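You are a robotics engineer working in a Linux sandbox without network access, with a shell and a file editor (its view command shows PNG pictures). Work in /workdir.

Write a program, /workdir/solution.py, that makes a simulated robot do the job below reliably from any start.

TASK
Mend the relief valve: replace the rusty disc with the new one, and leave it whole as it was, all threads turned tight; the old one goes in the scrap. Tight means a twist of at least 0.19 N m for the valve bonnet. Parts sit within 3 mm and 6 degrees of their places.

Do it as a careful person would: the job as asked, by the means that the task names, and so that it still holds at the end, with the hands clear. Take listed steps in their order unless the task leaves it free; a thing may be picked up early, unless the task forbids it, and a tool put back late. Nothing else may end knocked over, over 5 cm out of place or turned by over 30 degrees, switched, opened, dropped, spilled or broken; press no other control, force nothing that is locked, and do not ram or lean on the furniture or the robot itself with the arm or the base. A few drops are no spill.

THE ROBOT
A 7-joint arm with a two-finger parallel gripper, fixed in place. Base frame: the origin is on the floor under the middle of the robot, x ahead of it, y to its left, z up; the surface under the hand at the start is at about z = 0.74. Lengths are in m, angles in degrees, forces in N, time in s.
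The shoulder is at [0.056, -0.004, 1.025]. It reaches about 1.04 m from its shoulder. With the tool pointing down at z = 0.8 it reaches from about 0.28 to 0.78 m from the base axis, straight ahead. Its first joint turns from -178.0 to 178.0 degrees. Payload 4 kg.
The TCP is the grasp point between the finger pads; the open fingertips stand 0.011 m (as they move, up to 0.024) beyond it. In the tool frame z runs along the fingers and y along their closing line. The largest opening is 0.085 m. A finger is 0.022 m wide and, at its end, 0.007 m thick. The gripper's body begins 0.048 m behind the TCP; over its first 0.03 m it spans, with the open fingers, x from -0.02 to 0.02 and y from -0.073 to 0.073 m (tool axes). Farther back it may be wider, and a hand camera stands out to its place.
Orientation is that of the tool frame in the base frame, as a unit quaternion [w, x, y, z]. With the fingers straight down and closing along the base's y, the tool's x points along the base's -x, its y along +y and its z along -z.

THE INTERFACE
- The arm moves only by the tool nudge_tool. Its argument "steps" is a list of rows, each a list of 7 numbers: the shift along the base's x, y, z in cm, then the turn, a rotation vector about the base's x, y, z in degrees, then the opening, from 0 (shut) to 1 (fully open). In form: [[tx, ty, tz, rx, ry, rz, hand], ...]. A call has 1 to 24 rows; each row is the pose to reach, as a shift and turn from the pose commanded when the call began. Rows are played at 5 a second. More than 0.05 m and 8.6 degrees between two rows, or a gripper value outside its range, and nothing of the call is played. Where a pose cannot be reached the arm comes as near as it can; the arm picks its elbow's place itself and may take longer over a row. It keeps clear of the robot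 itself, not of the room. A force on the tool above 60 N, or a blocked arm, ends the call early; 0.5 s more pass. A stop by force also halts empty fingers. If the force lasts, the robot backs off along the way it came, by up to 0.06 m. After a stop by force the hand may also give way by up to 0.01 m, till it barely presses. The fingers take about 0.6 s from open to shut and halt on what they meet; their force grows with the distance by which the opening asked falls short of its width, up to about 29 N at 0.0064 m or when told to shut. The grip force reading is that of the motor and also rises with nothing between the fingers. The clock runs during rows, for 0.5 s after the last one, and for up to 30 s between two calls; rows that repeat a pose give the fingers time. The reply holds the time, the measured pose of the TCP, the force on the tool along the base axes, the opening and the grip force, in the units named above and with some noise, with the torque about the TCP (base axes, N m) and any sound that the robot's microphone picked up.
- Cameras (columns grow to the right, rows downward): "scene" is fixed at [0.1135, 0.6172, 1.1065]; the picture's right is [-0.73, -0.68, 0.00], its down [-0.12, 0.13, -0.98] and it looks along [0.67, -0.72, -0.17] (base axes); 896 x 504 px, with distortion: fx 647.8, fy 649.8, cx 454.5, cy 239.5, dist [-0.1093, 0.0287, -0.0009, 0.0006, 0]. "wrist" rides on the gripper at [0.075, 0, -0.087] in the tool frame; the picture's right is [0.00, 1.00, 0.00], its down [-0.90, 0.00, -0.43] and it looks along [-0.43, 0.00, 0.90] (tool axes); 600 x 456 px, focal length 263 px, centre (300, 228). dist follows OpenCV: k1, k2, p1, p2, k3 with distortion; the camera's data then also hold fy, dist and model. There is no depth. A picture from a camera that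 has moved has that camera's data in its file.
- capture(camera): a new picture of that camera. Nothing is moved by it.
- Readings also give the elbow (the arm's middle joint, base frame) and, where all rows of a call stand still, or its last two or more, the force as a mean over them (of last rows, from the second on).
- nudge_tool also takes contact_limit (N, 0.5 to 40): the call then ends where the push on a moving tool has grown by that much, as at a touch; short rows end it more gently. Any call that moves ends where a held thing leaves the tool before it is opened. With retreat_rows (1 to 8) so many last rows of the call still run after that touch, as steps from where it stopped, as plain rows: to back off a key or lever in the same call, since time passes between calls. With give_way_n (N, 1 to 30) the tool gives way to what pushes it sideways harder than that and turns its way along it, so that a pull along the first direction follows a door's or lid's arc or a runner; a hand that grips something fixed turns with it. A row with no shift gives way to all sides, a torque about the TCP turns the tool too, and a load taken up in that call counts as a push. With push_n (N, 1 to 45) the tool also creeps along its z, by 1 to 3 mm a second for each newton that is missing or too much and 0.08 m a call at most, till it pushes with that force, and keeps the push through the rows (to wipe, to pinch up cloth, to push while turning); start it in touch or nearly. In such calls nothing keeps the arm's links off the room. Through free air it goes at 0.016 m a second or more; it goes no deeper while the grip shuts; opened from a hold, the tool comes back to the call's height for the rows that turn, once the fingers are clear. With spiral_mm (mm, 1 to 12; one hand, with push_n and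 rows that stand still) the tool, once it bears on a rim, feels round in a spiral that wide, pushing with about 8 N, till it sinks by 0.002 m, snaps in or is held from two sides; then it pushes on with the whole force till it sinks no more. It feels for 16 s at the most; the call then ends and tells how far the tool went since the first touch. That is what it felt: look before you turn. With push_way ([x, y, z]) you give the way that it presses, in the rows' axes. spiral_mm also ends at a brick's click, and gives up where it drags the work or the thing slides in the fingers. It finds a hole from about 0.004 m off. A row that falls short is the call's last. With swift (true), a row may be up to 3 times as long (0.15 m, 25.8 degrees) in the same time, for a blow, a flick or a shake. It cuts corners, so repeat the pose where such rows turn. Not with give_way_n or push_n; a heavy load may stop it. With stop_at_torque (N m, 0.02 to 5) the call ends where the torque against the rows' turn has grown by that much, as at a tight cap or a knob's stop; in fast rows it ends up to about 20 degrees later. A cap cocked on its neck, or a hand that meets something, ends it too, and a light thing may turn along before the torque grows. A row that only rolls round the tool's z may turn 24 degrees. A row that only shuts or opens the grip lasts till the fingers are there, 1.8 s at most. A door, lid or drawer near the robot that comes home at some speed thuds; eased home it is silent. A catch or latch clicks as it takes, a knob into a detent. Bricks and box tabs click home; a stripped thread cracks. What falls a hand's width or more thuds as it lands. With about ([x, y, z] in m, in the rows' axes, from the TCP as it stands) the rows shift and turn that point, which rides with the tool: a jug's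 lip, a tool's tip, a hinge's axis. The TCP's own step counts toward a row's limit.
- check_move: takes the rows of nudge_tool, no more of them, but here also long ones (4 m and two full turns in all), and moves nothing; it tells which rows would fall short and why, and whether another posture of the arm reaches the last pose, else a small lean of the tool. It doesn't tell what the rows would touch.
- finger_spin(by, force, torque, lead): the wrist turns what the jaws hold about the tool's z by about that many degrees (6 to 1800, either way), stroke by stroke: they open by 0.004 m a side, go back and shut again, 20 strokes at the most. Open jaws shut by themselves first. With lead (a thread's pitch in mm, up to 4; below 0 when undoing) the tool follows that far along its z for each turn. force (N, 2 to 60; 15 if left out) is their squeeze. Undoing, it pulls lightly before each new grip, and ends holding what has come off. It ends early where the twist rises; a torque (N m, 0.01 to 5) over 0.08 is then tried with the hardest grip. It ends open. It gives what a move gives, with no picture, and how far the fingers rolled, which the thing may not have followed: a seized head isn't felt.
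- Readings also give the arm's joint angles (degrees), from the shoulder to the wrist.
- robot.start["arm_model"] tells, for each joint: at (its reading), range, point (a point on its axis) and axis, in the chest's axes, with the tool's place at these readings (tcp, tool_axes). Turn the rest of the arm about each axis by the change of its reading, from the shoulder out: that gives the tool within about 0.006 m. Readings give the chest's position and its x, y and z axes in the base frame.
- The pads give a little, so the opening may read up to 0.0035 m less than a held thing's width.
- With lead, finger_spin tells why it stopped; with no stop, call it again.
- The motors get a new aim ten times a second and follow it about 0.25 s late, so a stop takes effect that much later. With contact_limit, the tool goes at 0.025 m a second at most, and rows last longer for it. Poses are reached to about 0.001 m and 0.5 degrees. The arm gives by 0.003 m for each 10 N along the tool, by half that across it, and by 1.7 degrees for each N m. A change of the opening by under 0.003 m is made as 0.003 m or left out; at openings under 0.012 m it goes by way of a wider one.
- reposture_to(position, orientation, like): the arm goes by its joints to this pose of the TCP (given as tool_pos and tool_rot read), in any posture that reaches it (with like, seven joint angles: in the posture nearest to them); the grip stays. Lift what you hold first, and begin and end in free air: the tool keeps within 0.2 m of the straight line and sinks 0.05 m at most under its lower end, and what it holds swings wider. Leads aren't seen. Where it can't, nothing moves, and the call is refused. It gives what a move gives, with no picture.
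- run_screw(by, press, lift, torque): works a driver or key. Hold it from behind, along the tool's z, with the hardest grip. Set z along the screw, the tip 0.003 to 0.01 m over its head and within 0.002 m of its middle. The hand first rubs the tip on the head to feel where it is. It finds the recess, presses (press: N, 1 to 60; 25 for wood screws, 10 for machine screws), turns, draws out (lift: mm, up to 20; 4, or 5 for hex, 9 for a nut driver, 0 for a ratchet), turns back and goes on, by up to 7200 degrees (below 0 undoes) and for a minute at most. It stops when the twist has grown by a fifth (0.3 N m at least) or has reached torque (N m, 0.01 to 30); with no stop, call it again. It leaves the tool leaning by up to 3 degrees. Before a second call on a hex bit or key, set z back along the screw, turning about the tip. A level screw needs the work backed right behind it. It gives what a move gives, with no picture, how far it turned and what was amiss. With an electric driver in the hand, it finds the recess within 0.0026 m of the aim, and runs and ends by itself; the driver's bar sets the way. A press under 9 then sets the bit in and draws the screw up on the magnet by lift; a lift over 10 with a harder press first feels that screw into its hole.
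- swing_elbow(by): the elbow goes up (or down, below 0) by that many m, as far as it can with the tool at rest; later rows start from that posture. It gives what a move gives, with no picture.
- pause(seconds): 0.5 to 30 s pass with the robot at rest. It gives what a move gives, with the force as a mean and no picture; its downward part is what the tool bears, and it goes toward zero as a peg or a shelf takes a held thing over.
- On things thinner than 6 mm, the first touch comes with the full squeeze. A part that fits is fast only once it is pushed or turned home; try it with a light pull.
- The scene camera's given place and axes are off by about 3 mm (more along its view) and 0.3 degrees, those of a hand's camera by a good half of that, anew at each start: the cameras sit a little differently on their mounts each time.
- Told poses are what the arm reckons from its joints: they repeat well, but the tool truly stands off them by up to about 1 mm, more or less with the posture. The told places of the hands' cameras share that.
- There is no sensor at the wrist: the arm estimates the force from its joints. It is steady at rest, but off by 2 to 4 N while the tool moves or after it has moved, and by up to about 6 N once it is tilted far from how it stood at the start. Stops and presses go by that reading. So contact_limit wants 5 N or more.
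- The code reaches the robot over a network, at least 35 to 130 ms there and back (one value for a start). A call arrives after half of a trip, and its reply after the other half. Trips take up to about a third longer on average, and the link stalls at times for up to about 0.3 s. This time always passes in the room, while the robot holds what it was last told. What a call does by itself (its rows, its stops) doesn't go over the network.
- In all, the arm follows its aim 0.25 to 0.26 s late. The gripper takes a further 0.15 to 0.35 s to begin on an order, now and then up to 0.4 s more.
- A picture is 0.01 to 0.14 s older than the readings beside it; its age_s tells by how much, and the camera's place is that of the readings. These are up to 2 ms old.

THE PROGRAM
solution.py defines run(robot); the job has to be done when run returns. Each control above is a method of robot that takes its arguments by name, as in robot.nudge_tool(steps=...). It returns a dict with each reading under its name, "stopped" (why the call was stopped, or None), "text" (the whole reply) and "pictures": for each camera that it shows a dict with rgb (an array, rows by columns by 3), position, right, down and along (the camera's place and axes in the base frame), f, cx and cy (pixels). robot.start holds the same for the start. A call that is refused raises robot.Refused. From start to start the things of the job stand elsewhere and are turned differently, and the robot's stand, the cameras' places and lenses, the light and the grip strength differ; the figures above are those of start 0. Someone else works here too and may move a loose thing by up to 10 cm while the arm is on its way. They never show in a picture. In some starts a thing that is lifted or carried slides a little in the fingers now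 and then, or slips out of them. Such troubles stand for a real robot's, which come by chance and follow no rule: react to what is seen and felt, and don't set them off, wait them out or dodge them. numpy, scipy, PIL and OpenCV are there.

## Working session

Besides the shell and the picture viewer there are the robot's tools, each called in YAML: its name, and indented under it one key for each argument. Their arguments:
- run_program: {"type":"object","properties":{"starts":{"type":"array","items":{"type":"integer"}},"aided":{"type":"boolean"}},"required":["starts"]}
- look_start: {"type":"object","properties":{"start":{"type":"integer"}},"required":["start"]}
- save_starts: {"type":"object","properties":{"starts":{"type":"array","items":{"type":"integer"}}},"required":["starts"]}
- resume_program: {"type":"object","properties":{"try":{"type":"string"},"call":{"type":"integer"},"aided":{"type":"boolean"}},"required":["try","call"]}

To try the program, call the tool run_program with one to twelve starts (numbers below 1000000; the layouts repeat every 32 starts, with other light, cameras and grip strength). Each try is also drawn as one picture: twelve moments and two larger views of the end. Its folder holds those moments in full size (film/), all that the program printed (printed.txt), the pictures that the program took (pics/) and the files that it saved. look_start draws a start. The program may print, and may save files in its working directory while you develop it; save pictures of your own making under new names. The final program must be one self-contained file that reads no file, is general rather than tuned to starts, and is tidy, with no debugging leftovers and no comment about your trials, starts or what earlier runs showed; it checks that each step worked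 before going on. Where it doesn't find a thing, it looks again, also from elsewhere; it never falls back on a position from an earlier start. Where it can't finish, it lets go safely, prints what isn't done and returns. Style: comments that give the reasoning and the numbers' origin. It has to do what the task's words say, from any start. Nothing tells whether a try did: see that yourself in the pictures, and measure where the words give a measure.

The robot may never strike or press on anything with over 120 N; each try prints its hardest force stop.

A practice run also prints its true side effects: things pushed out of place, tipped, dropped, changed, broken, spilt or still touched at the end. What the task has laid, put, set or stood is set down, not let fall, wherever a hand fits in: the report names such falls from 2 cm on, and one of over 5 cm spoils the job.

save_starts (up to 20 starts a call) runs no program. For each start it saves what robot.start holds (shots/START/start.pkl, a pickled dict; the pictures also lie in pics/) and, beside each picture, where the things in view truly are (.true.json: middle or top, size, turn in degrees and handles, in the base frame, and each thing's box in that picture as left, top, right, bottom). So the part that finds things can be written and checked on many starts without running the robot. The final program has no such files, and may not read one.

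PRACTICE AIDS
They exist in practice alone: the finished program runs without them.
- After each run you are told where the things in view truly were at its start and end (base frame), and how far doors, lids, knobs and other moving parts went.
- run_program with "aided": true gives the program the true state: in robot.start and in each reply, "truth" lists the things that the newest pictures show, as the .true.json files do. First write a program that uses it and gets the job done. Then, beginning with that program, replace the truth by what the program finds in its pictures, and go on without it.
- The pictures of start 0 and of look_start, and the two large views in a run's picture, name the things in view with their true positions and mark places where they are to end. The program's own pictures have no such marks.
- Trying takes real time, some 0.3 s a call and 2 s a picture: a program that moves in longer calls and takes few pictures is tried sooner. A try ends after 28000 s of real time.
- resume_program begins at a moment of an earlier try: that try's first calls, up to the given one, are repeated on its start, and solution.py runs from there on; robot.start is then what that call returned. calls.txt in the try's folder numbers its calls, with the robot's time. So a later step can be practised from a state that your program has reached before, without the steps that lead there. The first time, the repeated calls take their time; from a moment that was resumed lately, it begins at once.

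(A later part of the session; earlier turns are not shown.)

```bash
cd /workdir; cat src/a_vision.py
```

```text
"""Mend the relief valve: swap its rusty disc for the new one.

The valve is a stack on the disc's stem (guide, lower spring plate, spring, upper spring plate)
under a screwed bonnet. The program unscrews the bonnet, stands each part on a free spot of the
table, puts the rusty disc in the scrap tray, builds the stack up again on the new disc and
screws the bonnet tight.

Everything is found with the wrist camera, by laying the outlines of the parts over its
pictures. Each transfer is a loop of "look where the part is, do the next right thing with it",
so a part that was moved, has slid or has fallen is dealt with by the same code.

Lengths are in m and angles in degrees; tables of dimensions are in mm.
"""
from collections import namedtuple

import cv2
import numpy as np
from scipy import ndimage
from scipy.spatial.transform import Rotation

MM = 0.001
UP = np.array([0.0, 0.0, 1.0])
TABLE = 0.740  # height of the work surface, from the robot's description

# Every part is round, so a point and a direction say all about how it lies.
Pose = namedtuple("Pose", "base axis")


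def unit(v):
    return v / np.linalg.norm(v)


def length(v):
    return float(np.linalg.norm(v))


def toward(azimuth, lean=90.0):
    """Unit vector that leans from the vertical towards the given compass direction."""
    a, t = np.radians([azimuth, lean])
    return np.array([np.cos(a) * np.sin(t), np.sin(a) * np.sin(t), np.cos(t)])


def azimuth_of(v):
    return float(np.degrees(np.arctan2(v[1], v[0])))


def lean_of(axis):
    return float(np.degrees(np.arccos(np.clip(axis[2], -1, 1))))


def wrap(angle):
    return (angle + 180.0) % 360.0 - 180.0


def frame_of(axis):
    """Some rotation matrix whose third column is the axis."""
    side = unit(np.cross(axis, [1, 0, 0] if abs(axis[0]) < 0.9 else [0, 1, 0]))
    return np.column_stack([side, np.cross(axis, side), axis])


def ring(radius, height, count):
    a = np.linspace(0, 2 * np.pi, count, endpoint=False)
    return np.column_stack([radius * np.cos(a), radius * np.sin(a), np.full(count, height)])


def lattice(reach, step):
    """All shifts within +-reach (x, y, z, in mm) in the given steps, in m."""
    ticks = [np.arange(-(r // step), r // step + 0.5) * step * MM for r in reach]
    return np.stack(np.meshgrid(*ticks), -1).reshape(-1, 3)


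def fingertip(width):
    """How far the fingertips stand beyond the TCP at an opening.

    The fingers swing on 57 mm links; that gives the stated 11 mm open and 24 mm shut.
    """
    swing = np.arcsin((width / 2 - 0.006) / 0.057)
    return 0.0243 - 0.057 * (1 - np.cos(swing))


# --------------------------------------------------------------------------------------------
# Pictures
# --------------------------------------------------------------------------------------------

# The wrist camera's nominal place, and its right, down and along axes, in the tool frame.
Mount = namedtuple("Mount", "place axes")
NOMINAL_MOUNT = Mount(np.array([0.075, 0.0, -0.088]),
                      np.array([[0.0, 1.0, 0.0], toward(180, 115.46), toward(180, 25.46)]))

# Hue range, least and most saturation, least and most brightness of each material, after the
# picture has been divided by the colour of the grey table. The ranges lie wide around what
# the materials measure: brass 32-42 deg, paint 136, rust 12-17, tray 2, base plate 216.
COLOURS = {
    "brass": (22, 65, 0.25, 1.0, 0.2, 9.0),
    "green": (100, 170, 0.22, 1.0, 0.1, 9.0),
    "patina": (20, 190, 0.08, 0.6, 0.08, 2.0),
    "rust": (2, 24, 0.3, 1.0, 0.08, 1.6),
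    "red": (-20, 10, 0.45, 1.0, 0.2, 9.0),
    "blue": (195, 240, 0.15, 1.0, 0.2, 9.0),
    "steel": (-20, 340, 0.0, 0.2, 0.3, 9.0),
    "table": (-20, 340, 0.0, 0.055, 0.45, 1.5),
    "paper": (20, 80, 0.055, 0.22, 1.05, 9.0),
}


def table_colour(pictures):
    """The colour that most of the pictures show above the fingers, which is the table's."""
    pixels = np.vstack([cv2.blur(p[:260], (5, 5))[::4, ::4].reshape(-1, 3) for p in pictures])
    pixels = pixels + 1.0
    colour = np.median(pixels, axis=0)
    for _ in range(3):
        ratio = pixels / colour
        tint = np.abs(ratio / ratio.mean(1, keepdims=True) - 1).max(1)
        colour = np.median(pixels[tint <= max(0.04, np.quantile(tint, 0.2))], axis=0)
    return colour


class View:
    """One wrist picture with the pose and opening of the hand that took it."""

    def __init__(self, picture, tcp, tool, width, white, mount):
        self.tcp, self.tool, self.width = tcp, tool, width
        self.place(mount)
        self.focal = picture["f"]
        self.centre = np.array([picture["cx"], picture["cy"]]) - 0.5
        self.size = np.array(picture["rgb"].shape[1::-1])
        image = (picture["rgb"] / white).astype(np.float32)
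        self.hsv = cv2.cvtColor(cv2.GaussianBlur(image, (0, 0), 1.5), cv2.COLOR_RGB2HSV)
        self.glare = cv2.blur(picture["rgb"], (3, 3)).min(2) > 235
        # Edges are taken from brightness and two colour differences together, because brass
        # and grey steel can be just as bright as the table.
        r, g, b = image.transpose(2, 0, 1)
        channels = np.dstack([(r + g + b) / 3, 0.8 * (r - b), g - (r + b) / 2])
        channels = cv2.GaussianBlur(channels, (0, 0), 0.7)
        self.gx = cv2.Sobel(channels, -1, 1, 0, scale=1 / 8)
        self.gy = cv2.Sobel(channels, -1, 0, 1, scale=1 / 8)
        # An edge counts half when it is 2.5 times as steep as this picture's grain.
        self.faint = 2.5 * float(np.median(np.linalg.norm(self.gx[:260], axis=2))) + 0.008
        self.maps = {}

    def place(self, mount):
        self.eye = self.tcp + self.tool @ mount.place
        self.axes = mount.axes @ self.tool.T

    def pixels(self, points):
        q = (points - self.eye) @ self.axes.T
        return self.centre + self.focal * q[..., :2] / np.maximum(q[..., 2:], MM)

    def on_level(self, pixels, height):
        """Where the rays through the pixels meet a level plane."""
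        flat = (np.asarray(pixels, float) - self.centre) / self.focal
        ray = np.concatenate([flat, np.ones_like(flat[..., :1])], -1) @ self.axes
        return self.eye + ray * (height - self.eye[2]) / np.minimum(ray[..., 2:], -0.05)

    def sees(self, points):
        """Which points are in the picture and not behind the hand."""
        uv = self.pixels(points)
        # The palm fills the picture from row 392 down.
        seen = (uv > 3).all(1) & (uv < [self.size[0] - 4, 392]).all(1)
        local, eye = (points - self.tcp) @ self.tool, (self.eye - self.tcp) @ self.tool
        # Follow each line of sight through four slices of the 22 mm wide fingers, which
        # thicken from the tip and end in the wide knuckles 30 mm farther back.
        for x in (0.012, 0.004, -0.004, -0.012):
            t = (x - local[:, 0]) / (eye[0] - local[:, 0] + 1e-9)
            cut = local + t[:, None] * (eye - local)
            back = fingertip(self.width) + 0.5 * MM - cut[:, 2]
            out = np.abs(cut[:, 1]) - self.width / 2 + 0.5 * MM
            thickness = np.where(back > 0.03, 1.0, 0.010 + 0.3 * back)
            seen &= ~((t > 0) & (t < 1) & (back > 0) & (out > 0) & (out < thickness))
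        return seen

    def colour(self, name):
        """1 where the picture has the material's colour, else 0."""
        if name not in self.maps:
            h0, h1, s0, s1, v0, v1 = COLOURS[name]
            h, s, v = self.hsv.transpose(2, 0, 1)
            h = np.where(h > 340, h - 360, h)
            mask = (h >= h0) & (h <= h1) & (s >= s0) & (s <= s1) & (v >= v0) & (v <= v1)
            if name in ("brass", "paper"):
                mask |= self.glare
            self.maps[name] = mask.astype(np.float32)
        return self.maps[name]

    def lines(self, blur):
        """Edge directions as (cos 2a, sin 2a), so that a line's two sides count alike."""
        if blur not in self.maps:
            xx, yy, xy = ((a * b).sum(2) for a, b in
                          ((self.gx, self.gx), (self.gy, self.gy), (self.gx, self.gy)))
            power = xx + yy
            crest = power / (cv2.dilate(power, np.ones((3, 3))) + 1e-9)
            field = np.dstack([xx - yy, 2 * xy]) * (crest / (power + self.faint ** 2))[..., None]
            # Blurring lets a coarse search feel an edge from farther off; the factor makes up
            # for what it takes from the height of a crest about 0.9 px wide.
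            self.maps[blur] = cv2.GaussianBlur(field, (0, 0), blur) * np.hypot(1, blur / 0.9)
        return self.maps[blur]

    def read(self, image, points):
        """The image's values at a two-dimensional array of points."""
        return cv2.remap(image, self.pixels(points).astype(np.float32), None, cv2.INTER_LINEAR)

    def normals(self, points, tangents):
        along = self.pixels(points + 0.1 * MM * tangents) - self.pixels(points)
        along /= np.linalg.norm(along, axis=1, keepdims=True) + 1e-12
        return along[:, ::-1] * [1, -1]

    def agreement(self, points, tangents, shifts, blur):
        """For each shift of an outline, the summed agreement of the picture's edges with it."""
        nx, ny = self.normals(points, tangents).T
        twice = np.column_stack([nx * nx - ny * ny, 2 * nx * ny])
        return np.einsum("snk,nk->s", self.read(self.lines(blur), points + shifts[:, None]), twice)

    def misfit(self, points, tangents, reach):
        """Looks across an outline for the nearest edge, up to reach pixels away.

        Gives for each point the edge's offset in pixels, a weight from 0 to 1, and how the
        offset changes when the point moves.
        """
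        normal = self.normals(points, tangents)
        steps = np.arange(-reach - 0.5, reach + 0.51, 0.5)
        slope = 0
        for aside in (-1, 0, 1):
            start = self.pixels(points) + aside * normal[:, ::-1] * [-1, 1]
            at = (start[:, None] + steps[:, None] * normal[:, None]).astype(np.float32)
            slope = (slope + cv2.remap(self.gx, at, None, cv2.INTER_CUBIC) * normal[:, None, :1]
                     + cv2.remap(self.gy, at, None, cv2.INTER_CUBIC) * normal[:, None, 1:])
        slope = np.linalg.norm(slope, axis=2) / 3
        inner = slope[:, 1:-1]
        crest = (inner >= slope[:, :-2]) & (inner > slope[:, 2:])
        nearness = np.exp(-0.5 * (steps[1:-1] / (0.6 * reach)) ** 2)
        row, best = np.arange(len(points)), np.argmax(crest * np.sqrt(inner) * nearness, axis=1)
        a, b, c = (slope[row, best + k] for k in range(3))
        offset = steps[best + 1] + 0.25 * np.clip((a - c) / np.minimum(a - 2 * b + c, -1e-9), -1, 1)
        weight = crest[row, best] * b ** 2 / (b ** 2 + self.faint ** 2)
        weight = weight / (1 + (offset / (0.45 * reach)) ** 2) ** 2
        q = (points - self.eye) @ self.axes.T
        change = np.column_stack([normal, -(normal * q[:, :2]).sum(1) / q[:, 2]])
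        return offset, weight, (change * self.focal / q[:, 2:]) @ self.axes


# Sharp edges of the open hand that the camera always sees, measured on the gripper (tool frame,
# mm, mirrored in y): the pad's far side, its end, and three edges of the palm's plate.
HAND_EDGES = [((-10.62, 42.5, 6.0), (-10.7, 42.5, -24.0), 16),
              ((7.0, 42.5, 10.32), (-6.0, 42.5, 10.39), 8),
              ((8.91, 9.0, -48.0), (8.91, 14.8, -48.0), 8),
              ((8.45, 7.0, -48.0), (5.87, 1.5, -48.0), 8),
              ((8.2, 15.81, -48.0), (5.0, 16.59, -48.0), 3)]


def calibrate(views):
    """Finds how the camera sits on the hand from where it sees the open fingers.

    Its stated place is off by some 2 mm, and a spring plate has only 0.55 mm play on the stem.
    """
    points, tangents = [], []
    for start, end, count in HAND_EDGES:
        for mirror in ([MM, MM, MM], [MM, -MM, MM]):
            points.append(np.linspace(start, end, count) * mirror)
            tangents.append(np.tile(unit(points[-1][-1] - points[-1][0]), (count, 1)))
    points, tangents = np.vstack(points), np.vstack(tangents)
    spread = np.array([2 * MM] * 3 + [np.radians(0.3)] * 3)  # the stated errors
    shifts = lattice((6, 6, 6), 0.6)
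    score = -0.3 * ((shifts / spread[0]) ** 2).sum(1)
    for view in views:
        view.place(NOMINAL_MOUNT)
        score += view.agreement(view.tcp + points @ view.tool.T, tangents @ view.tool.T,
                                -shifts @ view.tool.T, 0.7) / len(views)
    error = np.concatenate([shifts[np.argmax(score)], np.zeros(3)])

    def mount():
        turn = Rotation.from_rotvec(error[3:]).as_matrix()
        return Mount(NOMINAL_MOUNT.place + error[:3], NOMINAL_MOUNT.axes @ turn.T)

    for reach in (3, 2, 1.5):
        normal, pull = np.diag(spread ** -2), -error / spread ** 2
        for view in views:
            view.place(mount())
            offset, weight, change = view.misfit(view.tcp + points @ view.tool.T,
                                                 tangents @ view.tool.T, reach)
            change = change @ view.tool
            change = -np.hstack([change, np.cross(points - mount().place, change)])
            weighted = change.T * weight / 0.5 ** 2 / len(views)  # edges are good to 0.5 px
            normal, pull = normal + weighted @ change, pull + weighted @ offset
        error += np.linalg.solve(normal, pull)
    for view in views:
        view.place(mount())
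    return mount()


# --------------------------------------------------------------------------------------------
# Shapes, and fitting them to pictures
# --------------------------------------------------------------------------------------------

class Shape:
    """A turned part: tubes (inner radius, outer radius, from, to, material) along its axis,
    and the circles (radius, height) that show as edges."""

    def __init__(self, tubes, rims):
        self.tubes = np.array([t[:4] for t in tubes]) * MM
        self.materials = [t[4] for t in tubes]
        self.rims = np.array(rims) * MM
        self.height = self.tubes[:, 3].max()
        self.radius = self.tubes[:, 1].max()

    def lowest(self, axis):
        """Height of the part's lowest point over its base point."""
        ends = self.tubes[:, 2:] * axis[2]
        return float((ends.min(1) - self.tubes[:, 1] * np.hypot(*axis[:2])).min())

    def hides(self, pose, points, eye):
        """Which points are hidden from the eye. Tubes are shrunk by 0.7 mm for this, so that
        they don't hide their own edges."""
        frame = frame_of(pose.axis)
        start, skin = (points - pose.base) @ frame, 0.7 * MM
        way = (eye - points) @ frame + 1e-9
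        nearest = -(start[:, :2] * way[:, :2]).sum(1) / (way[:, :2] ** 2).sum(1)
        hidden = np.zeros(len(points), bool)
        for inner, outer, low, high in self.tubes:
            ends = (np.array([[low + skin], [high - skin]]) - start[:, 2]) / way[:, 2]
            enter, leave = np.maximum(ends.min(0), 0), np.minimum(ends.max(0), 1)
            at = np.stack([enter, leave, np.clip(nearest, enter, leave)])[..., None]
            radii = np.linalg.norm(start[:, :2] + at * way[:, :2], axis=2)
            hidden |= ((leave > enter) & (radii[2] < outer - skin)
                       & (radii[:2].max(0) > inner + skin * (inner > 0)))
        return hidden

    def outline(self, pose, view):
        """Points and tangents on the rims and the tubes' sides, about 2.5 px apart."""
        frame = frame_of(pose.axis)
        eye = (view.eye - pose.base) @ frame
        step = 2.5 * length(eye) / view.focal
        points = [ring(r, z, max(12, int(2 * np.pi * r / step))) for r, z in self.rims]
        tangents = [np.cross(UP, p) / r for p, (r, _) in zip(points, self.rims)]
        off_axis = np.hypot(*eye[:2])
        for _, radius, low, high in self.tubes[self.tubes[:, 1] < off_axis / 1.2]:
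            count = int((high - low) * off_axis / length(eye - low * UP) / step)
            heights = low + (np.arange(count) + 0.5) * (high - low) / max(count, 1)
            graze = np.degrees(np.arccos(radius / off_axis))
            for side in (graze, -graze):
                points.append(radius * toward(azimuth_of(eye) + side) + heights[:, None] * UP)
                tangents.append(np.tile(UP, (count, 1)))
        return pose.base + np.vstack(points) @ frame.T, np.vstack(tangents) @ frame.T

    def surface(self, pose):
        """Points on the end faces and sides of the tubes, with the material of each."""
        points, materials = [], []
        for (inner, outer, low, high), material in zip(self.tubes, self.materials):
            count = int(np.clip(outer / MM, 4, 12))
            rings = [(0.25 * inner + 0.75 * outer, z) for z in (low, high)]
            rings += [(outer - 0.5 * MM, low + f * (high - low)) for f in (0.3, 0.7)]
            points += [ring(r, z, count) for r, z in rings]
            materials += [material] * 4 * count
        return pose.base + np.vstack(points) @ frame_of(pose.axis).T, np.array(materials)


class Sighting(namedtuple("Sighting", "pose edges colour count")):
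    """How well a pose agrees with the pictures: the mean agreement of the edges along count
    outline points (about 0.7 for a part, 0 for clutter) and the share of the right colour."""

    @property
    def merit(self):
        # A longer outline agrees by chance less often.
        return (self.edges - 0.2) * np.sqrt(self.count) * self.colour

    @property
    def good(self):
        return self.edges > 0.33 and self.colour > 0.45 and self.count >= 30


NOTHING = Sighting(None, 0.0, 0.0, 0)

# How much play a fit has (see Match.fit). One view can't tell distance well, so a part that
# rests on something known is only let slide and turn on it.
SLIDING = (3, 3, 0.05, 0.05, 0.05, 5)
FREE = (4, 4, 4, 8, 8, 8)


class Match:
    """Holds a shape against some views; others are (shape, pose) pairs that may hide it."""

    def __init__(self, shape, views, others=()):
        self.shape, self.views, self.others = shape, views, list(others)

    def visible(self, view, pose, points):
        seen = view.sees(points) & ~self.shape.hides(pose, points, view.eye)
        sight = unit(pose.base - view.eye)
        for shape, where in self.others:
            aside = length(np.cross(where.base - view.eye, sight))
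            if aside < shape.height + shape.radius + self.shape.height + self.shape.radius:
                seen &= ~shape.hides(where, points, view.eye)
        return seen

    def outlines(self, pose):
        for view in self.views:
            points, tangents = self.shape.outline(pose, view)
            seen = self.visible(view, pose, points)
            if seen.sum() >= 8:
                yield view, points[seen], tangents[seen]

    def scan(self, pose, shifts=np.zeros((1, 3)), blur=0.7):
        """The best sighting among the shifted copies of a pose."""
        edges, colour, count, spots = np.zeros(len(shifts)), np.zeros(len(shifts)), 0, 0
        surface, materials = self.shape.surface(pose)
        for view, points, tangents in self.outlines(pose):
            edges += view.agreement(points, tangents, shifts, blur)
            count += len(points)
            seen = self.visible(view, pose, surface)
            spots += seen.sum()
            for material in set(materials[seen]):
                at = surface[seen & (materials == material)] + shifts[:, None]
                colour += view.read(view.colour(material), at).sum(1)
        if not spots:
            return NOTHING
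        best = np.argmax(edges * colour)
        return Sighting(Pose(pose.base + shifts[best], pose.axis),
                        edges[best] / count, colour[best] / spots, count)

    def fit(self, pose, play, frame=np.eye(3)):
        """Refines a pose by least squares on the edges.

        play holds how far the middle of the part may be off along the frame's axes (mm) and
        how far it may be turned about them (degrees).
        """
        spread = np.concatenate([np.multiply(play[:3], MM), np.radians(play[3:])])
        half = self.shape.height / 2
        first, error = Pose(pose.base + half * pose.axis, pose.axis), np.zeros(6)
        for reach in (3, 2.5, 2, 1.5, 1.5):
            normal, pull = np.diag(spread ** -2), -error / spread ** 2
            for view, points, tangents in self.outlines(pose):
                offset, weight, change = view.misfit(points, tangents, reach)
                turn = np.cross(points - pose.base - half * pose.axis, change)
                change = np.hstack([change @ frame, turn @ frame])
                normal = normal + (change.T * weight) @ change
                pull = pull + (change.T * weight) @ offset
            error += np.linalg.solve(normal, pull)
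            axis = Rotation.from_rotvec(frame @ error[3:]).apply(first.axis)
            pose = Pose(first.base + frame @ error[:3] - half * axis, axis)
        return self.scan(pose)


# The dimensions are measured on the parts. Each shape stands as it does in the valve.
LOWER_PLATE = Shape([(4, 15.8, 0, 9.5, "steel"), (4, 9, 9.5, 14, "steel")],
                    [(16, 0.7), (16, 9.1), (9.1, 10), (9, 13.7), (3.8, 13.7), (4.2, 0)])
UPPER_PLATE = Shape([(4, 9, 0, 4.5, "steel"), (4, 15.8, 4.5, 14, "steel")],
                    [(16, 13.3), (16, 4.9), (9.1, 4), (9, 0.3), (3.8, 0.3), (4.2, 14)])
GUIDE = Shape([(5.8, 19, 0, 7, "brass"), (5.8, 22.3, 7, 16.4, "brass"),
               (5.8, 10, 16.4, 26, "brass")],
              [(19, 0.3), (5.8, 0.3), (22.2, 7.5), (22.6, 16.2), (10.1, 17.1), (9.4, 26),
               (5.8, 25.3)])
SPRING = Shape([(10, 14.1, 0, 37, "green")], [(14.2, 2.5), (9.8, 0.5), (14, 36.6), (9.8, 36.7)])
NEW_DISC, RUSTY_DISC = (
    Shape([(0, 13, 0, 3, foot), (0, 14.6, 3, 8, foot), (0, 5.5, 8, 44.5, stem),
           (0, 3.45, 44.5, 102.5, stem)], [(14.7, 7.5), (5.6, 8.3), (5.6, 44.2), (3.5, 102.2)])
    for foot, stem in (("brass", "steel"), ("patina", "rust")))
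BONNET = Shape([(0, 28, 0, 15, "brass"), (0, 21.5, 15, 92.4, "brass"),
                (0, 18, 92.4, 96.8, "brass"), (0, 9, 96.8, 102, "steel"),
                (0, 4, 102, 119, "steel")],
               [(28.5, 0), (27.3, 15), (21.5, 92.4), (18.1, 96.8)])
BODY = Shape([(15, 24, 8, 40, "brass"), (19.6, 27.8, 40, 57, "brass"),
              (19.6, 23.2, 57, 67.5, "brass")], [(28.1, 57.2), (23.3, 67.7), (19.6, 66.8)])
BONNET_TIGHT = TABLE + 0.0585  # height of the bonnet's lower end when it is screwed down
PITCH = 1.5 * MM  # of its thread, which is three turns long
```

```bash
cd /workdir; cat src/b_arm.py src/c_bench.py
```

```text
# --------------------------------------------------------------------------------------------
# The arm
# --------------------------------------------------------------------------------------------

class Upset(Exception):
    """Something is not as it was believed to be; looking again may sort it out."""


class GiveUp(Exception):
    """The job can't be finished."""


SHOULDER = np.array([0.06, 0.0, 1.025])
FULL_OPENING = 0.085
PAD = 0.011  # half the width of a finger
TOUCH = 7.0  # N; the force reading wanders by up to 4 N while the arm moves


def heading_of(point):
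    return azimuth_of(point - SHOULDER)


def near_heading(yaw, point):
    """The same yaw, counted so that the last joint is within half a turn of its middle."""
    return heading_of(point) + wrap(yaw - heading_of(point))


class Hand(namedtuple("Hand", "tcp yaw tilt")):
    """A pose of the hand with its closing line level. The camera is on the side that yaw
    points to, and tilt swings the fingers from straight down towards that side."""

    @property
    def axes(self):
        x, z = toward(self.yaw, 90 - self.tilt), toward(self.yaw, 180 - self.tilt)
        return np.column_stack([x, np.cross(z, x), z])

    def shifted(self, shift):
        return self._replace(tcp=self.tcp + shift)

    def raised(self, height):
        return self.shifted(height * UP)

    def between(self, other, share):
        return Hand(*(a + share * (b - a) for a, b in zip(self, other)))

    def reachable(self):
        """With the elbow up. By the arm's model the upper arm is 0.421 long, the forearm 0.314
        and the hand 0.310, and the wrist bends by 117 and rolls by 175 degrees at most."""
        fingers = self.axes[:, 2]
        wrist = self.tcp - 0.310 * fingers - SHOULDER
        span = length(wrist)
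        if not 0.28 < span < 0.718 or abs(self.yaw - heading_of(self.tcp)) > 150:
            return False
        droop = np.degrees(np.arccos((span ** 2 + 0.314 ** 2 - 0.421 ** 2) / (2 * span * 0.314)))
        forearm = toward(azimuth_of(wrist), lean_of(wrist / span) + droop)
        return forearm @ fingers > np.cos(np.radians(110))

    def balls(self, width):
        """Balls (x, y, z, radius) that cover the hand; the first eight are its fingers' ends."""
        tip, pad = fingertip(width) / MM, width / 2 / MM
        paired = [(5.5, pad + 3.5, tip - 5.5, 5.5), (-5.5, pad + 3.5, tip - 5.5, 5.5),
                  (4, pad + 5, tip - 18, 7.5), (-4, pad + 5, tip - 18, 7.5),
                  (0, pad + 8, tip - 32, 13), (0, pad + 14, tip - 48, 18),
                  (0, pad / 2 + 34, -54, 21), (0, 46, -80, 22), (0, 14, -68, 22)]
        balls = [(x, side * y, z, r) for x, y, z, r in paired for side in (1, -1)]
        balls += [(80, 0, -100, 22), (50, 0, -105, 20), (60, 0, -158, 25), (-47, 0, -100, 22)]
        balls += [(0, 0, z, 44) for z in range(-110, -320, -40)]  # wrist
        balls = np.array(balls) * MM
        return np.column_stack([self.tcp + balls[:, :3] @ self.axes.T, balls[:, 3]])

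    def headroom(self, width):
        """Heights of the lowest fingertip corner, and of the lowest point of the rest."""
        tilt = np.radians(self.tilt)
        corner = self.tcp[2] - fingertip(width) * np.cos(tilt) - PAD * abs(np.sin(tilt))
        balls = self.balls(width)[8:]
        return corner, (balls[:, 2] - balls[:, 3]).min()


class Arm:
    """Moves the hand. Rows count from the commanded pose, so that is kept track of in aim."""

    def __init__(self, robot):
        self.robot = robot
        self.opening = FULL_OPENING
        self.read(robot.start)
        self.resync()

    def read(self, reply):
        w, x, y, z = reply["tool_rot"]
        self.tool = Rotation.from_quat([x, y, z, w]).as_matrix()
        self.tcp, self.width = np.array(reply["tool_pos"]), reply["grip_width"]
        self.text = reply["text"]
        return reply["stopped"]

    def resync(self):
        yaw = near_heading(azimuth_of(self.tool[:, 1]) + 90, self.tcp)
        tilt = np.degrees(np.arctan2(self.tool[2, 0], -self.tool[2, 2]))
        self.aim, self.aim_axes = Hand(self.tcp, yaw, tilt), self.tool

    def play(self, rows, end, **options):
        """Plays rows that lead to the pose end. False if the asked-for touch or torque came."""
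        steps = [[float(x) for x in (*100 * shift, *turn, self.opening / FULL_OPENING)]
                 for shift, turn in rows]
        stopped = self.read(self.robot.nudge_tool(steps=steps, **options))
        if stopped and "row's line" in stopped:
            way = rows[-1][0]
            self.aim = self.aim.shifted(way * ((self.tcp - self.aim.tcp) @ way) / (way @ way))
        elif stopped or "out of reach" in self.text:
            self.resync()
        else:
            self.aim, self.aim_axes = end, end.axes
        if stopped and "asked" not in stopped:
            raise Upset(stopped)
        if not stopped and length(self.aim.tcp - end.tcp) > 5 * MM:
            raise Upset("the pose is out of reach")
        return not stopped

    def follow(self, path, **options):
        """Moves through the poses, five a second. False at a touch."""
        for first in range(0, len(path), 22):  # at 8 degrees a row, less than half a turn
            piece = path[first:first + 22]
            rows = [(hand.tcp - self.aim.tcp,
                     Rotation.from_matrix(hand.axes @ self.aim_axes.T).as_rotvec(degrees=True))
                    for hand in piece]
            if not self.play(rows, piece[-1], **options):
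                return False
        return True

    def go(self, hand, step=0.03, **options):
        """Moves straight to a pose, by step a row. False at a touch."""
        turn = np.hypot(hand.yaw - self.aim.yaw, hand.tilt - self.aim.tilt)
        count = int(max(length(hand.tcp - self.aim.tcp) / step, turn / 7)) + 1
        return self.follow([self.aim.between(hand, (k + 1) / count) for k in range(count)],
                           **options)

    def feel(self, shift, step):
        """Shifts the hand until it touches something. False if it did.

        The force reading can jump by itself, so a touch has to come twice at the same place.
        """
        goal, last = self.aim.shifted(shift), None
        while not self.go(goal, step, contact_limit=TOUCH):
            if last is not None and (self.tcp - last) @ unit(shift) < 0.7 * MM:
                return False
            last = self.tcp
        return True

    def centre(self, point, target):
        """Brings a point of the tool frame over the target. A move ends up to 1 mm off, but the
        readings are steady to 0.1 mm, so the rest is made up for."""
        for _ in range(4):
            miss = (target - self.tcp - self.tool @ point) * [1, 1, 0]
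            if length(miss) < 0.25 * MM:
                return
            self.follow([self.aim.shifted(miss)] * 2)

    def roll(self, by, rise=0.0, step=23.0, **options):
        """Turns the upright hand about the vertical. False if the asked-for torque came."""
        count = int(abs(by) / step) + 1
        rows = [(rise * UP * (k + 1) / count, by * UP * (k + 1) / count) for k in range(count)]
        return self.play(rows, self.aim.raised(rise)._replace(yaw=self.aim.yaw + by), **options)

    def open(self, width):
        self.opening = float(np.clip(width, 0, FULL_OPENING))
        self.play([(np.zeros(3), np.zeros(3))], self.aim)

    def grip(self, width):
        """Shuts the fingers on something of that width; True if they met it.

        9 mm short of the width gives the full force, and should the part go, the fingers won't
        snap on to the stem inside it.
        """
        self.open(width - 9 * MM if width > 21 * MM else 0.0)
        return self.holds(width)

    def holds(self, width):
        # The pads give, so the opening may read up to 3.5 mm less.
        return -4.5 * MM < self.width - width < 3 * MM

    def reposture(self, hand):
        """Goes to a pose with the elbow up and the last joint in the middle of its range."""
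        x, y, z, w = Rotation.from_matrix(hand.axes).as_quat().tolist()
        try:
            self.read(self.robot.reposture_to(position=hand.tcp.tolist(), orientation=[w, x, y, z],
                                              like=[heading_of(hand.tcp), 40, 0, 60, 0, 80, 0]))
            self.resync()
        except self.robot.Refused:
            self.go(hand)

    def wait(self, seconds):
        self.read(self.robot.pause(seconds=seconds))

    def shoot(self):
        """A wrist picture, with the hand's pose and opening read at rest just before it."""
        self.wait(0.5)
        picture = self.robot.capture(camera="wrist")["pictures"]["wrist"]
        return picture, self.tcp, self.tool, self.width


# --------------------------------------------------------------------------------------------
# What stands where on the table
# --------------------------------------------------------------------------------------------

class Part:
    """A loose part. All figures are in mm and measured on the parts.

    seat: height of its base over the table when it is in the valve.
    top: for a grip from above, where on the axis it is pinched, how low the fingertips may go,
        and its width there.
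    side: where it is pinched when it has fallen (near its centre of mass), and its width there.
    rests: the leans at which it can lie on a table; the second is on its side.
    """

    def __init__(self, name, shape, seat, top, side, rests):
        self.name, self.shape, self.seat, self.rests = name, shape, TABLE + seat * MM, rests
        self.top, self.side = np.multiply(top, MM), np.multiply(side, MM)
        self.pose = None  # where it was last seen or put
        self.found = False  # whether it is believed to be there still
        self.ghosts = []  # places where it seemed to be, but the fingers met nothing

    def middle(self, pose=None):
        pose = pose or self.pose
        return pose.base + self.side[0] * pose.axis

    def resting(self, point, axis, support=TABLE):
        """The pose in which it rests on the support with its middle over the point."""
        base = point - self.side[0] * axis
        return Pose(np.array([base[0], base[1], support - self.shape.lowest(axis)]), axis)

    def support(self, pose=None):
        pose = pose or self.pose
        return pose.base[2] + self.shape.lowest(pose.axis)

    def points(self, pose):
        """Points on its hull."""
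        local = [ring(outer, z, 8) for _, outer, low, high in self.shape.tubes
                 for z in np.linspace(low, high, int((high - low) / 0.02) + 2)]
        local.append([[0, 0, 0], [0, 0, self.shape.height]])
        return pose.base + np.vstack(local) @ frame_of(pose.axis).T

    def posts(self):
        """Upright cylinders (x, y, radius, top) that cover it."""
        base, axis = self.pose
        return [(*(base + z * axis)[:2], outer, (base + z * axis)[2] + outer * np.hypot(*axis[:2]))
                for _, outer, low, high in self.shape.tubes
                for z in np.linspace(low, high, int((high - low) / 0.015) + 2)]


CELL = 0.005
# The part of the table's plane that the arm can reach, and a little more.
GROUND = np.stack(np.meshgrid(np.arange(0.15, 1.15, CELL), np.arange(-0.8, 0.8, CELL), [TABLE],
                              indexing="ij"), -1)[:, :, 0]
TRAY_SIZE = np.array([0.16, 0.13])
TRAY_FLOOR, TRAY_RIM = TABLE + 0.004, TABLE + 0.030
CARD_HEIGHT = 0.27


def smooth(view):
    """1 where a view shows bare table: grey, and with no step of 2 % a pixel in brightness."""
    level = np.log(cv2.GaussianBlur(view.hsv[..., 2], (0, 0), 1.3) + 0.05)
    steep = np.hypot(*np.gradient(level)) > 0.02
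    return view.colour("table") * ~steep


def votes(views, mask_of, points):
    """For a 2-D array of points: how many views show the mask there, and how many see it."""
    yes = seen = 0
    for view in views:
        visible = view.sees(points.reshape(-1, 3)).reshape(points.shape[:2])
        yes, seen = yes + visible * view.read(mask_of(view), points), seen + visible
    return yes, seen


def largest(mask):
    labels, count = ndimage.label(mask)
    return labels == 1 + np.argmax(np.bincount(labels.ravel())[1:]) if count else mask


def heights_over(balls, posts):
    """For each ball and post, the ball's middle's distance beside and above the post."""
    beside = np.linalg.norm(balls[:, None, :2] - posts[:, :2], axis=2) - posts[:, 2]
    return beside, balls[:, 2:3] - posts[:, 3]


def clearance(balls, posts):
    """The least gap between balls and posts; what is clear can also be reached from above."""
    beside, above = heights_over(balls, posts)
    gap = np.where((beside > 0) & (above > 0), np.hypot(beside, above), np.maximum(beside, above))
    return float((gap - balls[:, 3:]).min())


class Bench:
    """The valve, the tray, the parts and whatever else is in the way."""

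    def __init__(self):
        disc = dict(seat=44, top=(65, 47, 6.9), side=(30, 11), rests=(0, 96.5))
        self.rusty = Part("rusty disc", RUSTY_DISC, **disc)
        self.new = Part("new disc", NEW_DISC, **disc)
        self.stack = [
            Part("spindle guide", GUIDE, 60, (21.5, 17.5, 20), (11.7, 44.6), (0, 90, 65, 142, 180)),
            Part("lower spring plate", LOWER_PLATE, 88, (5, 1.2, 32), (5.5, 32), (0, 90, 180)),
            Part("spring", SPRING, 97, (20, 6, 28.2), (18.5, 28.2), (0, 90)),
            Part("upper spring plate", UPPER_PLATE, 130, (9.2, 1.5, 32), (9.2, 32), (0, 90, 180))]
        self.bonnet = Part("bonnet", BONNET, 63, (72, 57, 43), (45, 43), (0, 94))
        self.parts = [self.rusty, self.new, *self.stack, self.bonnet]
        self.valve = None  # foot of the valve's axis
        self.tray = None  # middle of its floor, and its yaw
        self.fixed = []  # posts that cover the valve's body and the card

    def find_valve(self, views):
        """The bonnet is looked for over everything as blue as the valve's base plate; the
        valves printed on the card don't agree with its outline from several sides."""
        yes, seen = votes(views, lambda view: view.colour("blue"), GROUND)
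        labels, count = ndimage.label(ndimage.binary_closing(yes > 0.4 * seen, iterations=3))
        match, best = Match(BONNET, views), NOTHING
        for label in range(1, count + 1):
            cells = GROUND[labels == label]
            if len(cells) * CELL ** 2 > 0.002:  # a fifth of the plate
                guess = Pose(cells.mean(0) + (BONNET_TIGHT - TABLE) * UP, UP)
                rough = match.scan(guess, lattice((50, 50, 0), 2), 1.5)
                if rough.pose:
                    best = max(best, match.fit(rough.pose, SLIDING), key=lambda s: s.merit)
        return best.pose.base * [1, 1, 0] + TABLE * UP if best.good else None

    def find_tray(self, views):
        """Lays the tray's rectangle where it covers most red and least else. Hidden parts count
        for nothing, so the hand may cover some of it."""
        yes, seen = votes(views, lambda view: view.colour("red"), GROUND + 0.017 * UP)
        red = ((2 * yes - seen) / np.maximum(seen, 1)).astype(np.float32)
        offsets = np.stack(np.meshgrid(*[np.arange(-22, 23) * CELL] * 2, indexing="ij"), -1)
        best = (0.3 * TRAY_SIZE.prod() / CELL ** 2, None)
        for yaw in range(0, 180, 5):
            sides = np.stack([toward(yaw)[:2], toward(yaw + 90)[:2]], 1)
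            inside = (np.abs(offsets @ sides) < TRAY_SIZE / 2).all(-1).astype(np.float32)
            cover = cv2.filter2D(red, -1, inside, borderType=cv2.BORDER_CONSTANT)
            if cover.max() > best[0]:
                middle = GROUND[np.unravel_index(cover.argmax(), cover.shape)]
                best = (cover.max(), (middle + (TRAY_FLOOR - TABLE) * UP, yaw))
        return best[1]

    def map_table(self, views):
        """Notes where the table is bare, and where the valve's outlet and the card stand."""
        yes, seen = votes(views, smooth, GROUND)
        bare = largest(ndimage.binary_opening(yes > 0.45 * np.maximum(seen, 1), iterations=2))
        self.room = ndimage.distance_transform_edt(np.pad(bare, 1))[1:-1, 1:-1] * CELL
        self.fixed = [(*self.valve[:2], 0.031, TABLE + BODY.height)]
        # The outlet is where brass is seen 45 mm from the axis, 35 mm above the table.
        around = self.valve + ring(0.045, 0.035, 72)
        yes, seen = votes(views, lambda view: view.colour("brass"), around[None])
        share = ndimage.uniform_filter1d(yes[0] / np.maximum(seen[0], 1), 7, mode="wrap")
        self.fixed.append((*(0.2 * self.valve + 0.8 * around[share.argmax()])[:2], 0.021,
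                           TABLE + 0.056))
        yes, _ = votes(views, lambda view: view.colour("paper"), GROUND)
        card = largest(ndimage.binary_opening((yes > 0.5) & ~bare, iterations=2))
        if card.sum() * CELL ** 2 > 0.003:
            hull = cv2.convexHull(np.argwhere(card)[:, ::-1].astype(np.int32))
            card = (cv2.fillConvexPoly(np.zeros(card.shape, np.uint8), hull, 1) > 0) & ~bare
            # It leans away from the valve at about 60 degrees; take it as steeper still.
            away = np.linalg.norm(GROUND - self.valve, axis=2)
            top = TABLE + np.minimum(0.04 + 2.5 * (away - away[card].min()), CARD_HEIGHT)
            self.fixed += [(*GROUND[i, j, :2], 0.014, top[i, j])
                           for i, j in np.argwhere(card) if i % 4 == 0 and j % 4 == 0]
        self.table = ndimage.binary_fill_holes(ndimage.binary_closing(bare, iterations=8)) & ~card

    def seat_of(self, part):
        return Pose(self.valve + (part.seat - TABLE) * UP, UP)

    def off_axis(self, point):
        return length((point - self.valve)[:2])

    def in_valve(self, part):
        return self.off_axis(part.pose.base) < 0.01 and lean_of(part.pose.axis) < 20

    def in_tray(self, point, margin=0.0):
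        middle, yaw = self.tray
        inside = np.abs((point - middle) @ np.stack([toward(yaw), toward(yaw + 90)], 1))
        return (inside < TRAY_SIZE / 2 - margin).all(-1)

    def others(self, part):
        return [p for p in self.parts if p is not part and p.found]

    def match(self, part, views):
        hiding = [(p.shape, p.pose) for p in self.others(part)] + [(BODY, Pose(self.valve, UP))]
        return Match(part.shape, views, hiding)

    def posts(self, part=None):
        """Everything but the part, as upright cylinders (x, y, radius, top)."""
        middle, yaw = self.tray
        edge = np.linspace(-0.5, 0.5, 12)
        rim = [(a, b) for s in (-0.5, 0.5) for t in edge for a, b in ((s, t), (t, s))] * TRAY_SIZE
        rim = middle + rim @ np.stack([toward(yaw), toward(yaw + 90)])
        return np.array(self.fixed + [(x, y, 0.005, TRAY_RIM) for x, y, _ in rim]
                        + [post for other in self.others(part) for post in other.posts()])

    def spots(self, part):
        """Bare places for a part, nearest to the valve first.

        The hand is 0.146 wide at its knuckles and has the camera 0.1 to one side, so tall
        things need 0.13 between them and others; low ones only need room for the fingers.
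        Tighter places follow after all the roomy ones.
        """
        points, room = GROUND[::2, ::2].reshape(-1, 3), self.room[::2, ::2].ravel()
        away = np.linalg.norm(points - self.valve, axis=1)
        ease = np.minimum.reduce([room / 0.05, away / 0.14,
                                  np.linalg.norm(points - self.tray[0], axis=1) / 0.16])
        for other in self.others(part):
            need = 0.13 if max(part.shape.height, other.shape.height) > 0.05 else 0.08
            ease = np.minimum(ease, np.linalg.norm((points - other.middle())[:, :2], axis=1) / need)
        usable = (ease > 0.7) & (away < 0.5)
        return points[usable][np.argsort((away + 3 * np.maximum(1 - ease, 0))[usable])]

    def candidates(self, part, views):
        """Sightings of a part anywhere on the table and in any way it can rest, best first."""
        match, rough = self.match(part, views), []
        tubes = part.shape.tubes
        material = part.shape.materials[np.argmax(tubes[:, 3] > part.side[0])]

        def marked(view):
            return cv2.dilate(view.colour(material) * (1 - smooth(view)), np.ones((5, 5)))

        for lean in part.rests:
            lift = part.middle(part.resting(np.zeros(3), toward(0, lean)))[2] - TABLE
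            yes, seen = votes(views, marked, GROUND + lift * UP)
            seeds = ndimage.binary_dilation(yes > 0.7 * np.maximum(seen, 1)) & self.table
            seeds = GROUND[seeds]
            # An outline hardly changes over 40 mm, so one per tile is shifted over its seeds.
            tiles = np.floor(seeds[:, :2] / 0.04)
            for tile in np.unique(tiles, axis=0):
                places = seeds[(tiles == tile).all(1)]
                middle = places.mean(0)
                fine = lattice((2, 2, 0), 5 / 3)
                shifts = (places[:, None] - middle + fine).reshape(-1, 3)
                rough.append(max((match.scan(part.resting(middle, axis), shifts, 1.2)
                                  for axis in self.ways(part, lean)), key=lambda s: s.merit))
        rough = sorted((s for s in rough if self.possible(part, s)), key=lambda s: -s.merit)
        found = [self.refine(match, s.pose) for s in rough[:10]] + [self.on_stem(part, match)]
        found = sorted((s for s in found if self.possible(part, s)), key=lambda s: -s.merit)
        return [s for k, s in enumerate(found)
                if all(length(part.middle(s.pose) - part.middle(t.pose)) > 0.02 for t in found[:k])]

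    @staticmethod
    def ways(part, lean):
        """Directions for the axis at that lean, so close that no end moves by over 10 mm."""
        arm = max(part.shape.height - part.side[0], part.shape.radius)
        count = int(2 * np.pi * arm / 0.01) if 0 < lean < 180 else 1
        return [toward(360 * k / count, lean) for k in range(count)]

    @staticmethod
    def refine(match, pose):
        """Frees a resting pose: the part may lie on the base plate or lean against something."""
        near = match.scan(pose._replace(base=pose.base + 5 * MM * UP), lattice((7, 7, 6), 1.5))
        return match.fit(match.fit(near.pose, FREE).pose, FREE) if near.pose else NOTHING

    def on_stem(self, part, match):
        """The best sighting of the part on the valve's axis, at its seat or caught above it."""
        seat = self.seat_of(part)
        best = max((match.scan(seat._replace(base=seat.base + rise * UP), lattice((2, 2, 2), 1))
                    for rise in np.arange(0, 0.09, 0.005)), key=lambda s: s.merit)
        return match.fit(best.pose, FREE) if best.pose else NOTHING

    def possible(self, part, sighting):
        """Rules out weak sightings and those of something that is known to be there."""
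        if sighting.merit <= 0:
            return False
        middle = part.middle(sighting.pose)
        taken = [p.middle() for p in self.others(part) if not self.in_valve(p)] + part.ghosts
        in_body = self.off_axis(middle) < 0.025 and middle[2] < TABLE + 0.045
        return not in_body and all(length(middle - place) > 0.012 for place in taken)

    def identify(self, part, views, guess):
        """How a part lies, from close views of the place where it was sighted."""
        match = self.match(part, views)
        rough = [match.scan(part.resting(part.middle(guess), axis, TABLE + 4 * MM),
                            lattice((14, 14, 4), 2), 1.5)
                 for lean in part.rests for axis in self.ways(part, lean)]
        rough = sorted((s for s in rough if s.pose), key=lambda s: -s.merit)
        found = [self.refine(match, pose) for pose in [guess] + [s.pose for s in rough[:6]]]
        if self.off_axis(guess.base) < 0.02:
            found.append(self.on_stem(part, match))
        best = max((s for s in found if self.possible(part, s)), key=lambda s: s.merit,
                   default=NOTHING)
        if not best.good:
            return None
        pose = best.pose
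        if part.shape is SPRING and pose.axis[2] < 0:  # both its ends are alike
            pose = Pose(pose.base + SPRING.height * pose.axis, -pose.axis)
        # Two views give a lean to some degrees and a height to about 1 mm. What comes that close
        # to a known way of resting is taken to rest so, which is more exact.
        lean = min(part.rests, key=lambda rest: abs(rest - lean_of(pose.axis)))
        if abs(lean - lean_of(pose.axis)) > 6:
            return pose
        support = part.support(pose)
        support = min((TABLE, part.seat), key=lambda level: abs(level - support))
        if abs(support - part.support(pose)) > 2 * MM:
            support = part.support(pose)
        pose = part.resting(part.middle(pose), toward(azimuth_of(pose.axis), lean), support)
        return match.fit(pose, SLIDING).pose
```

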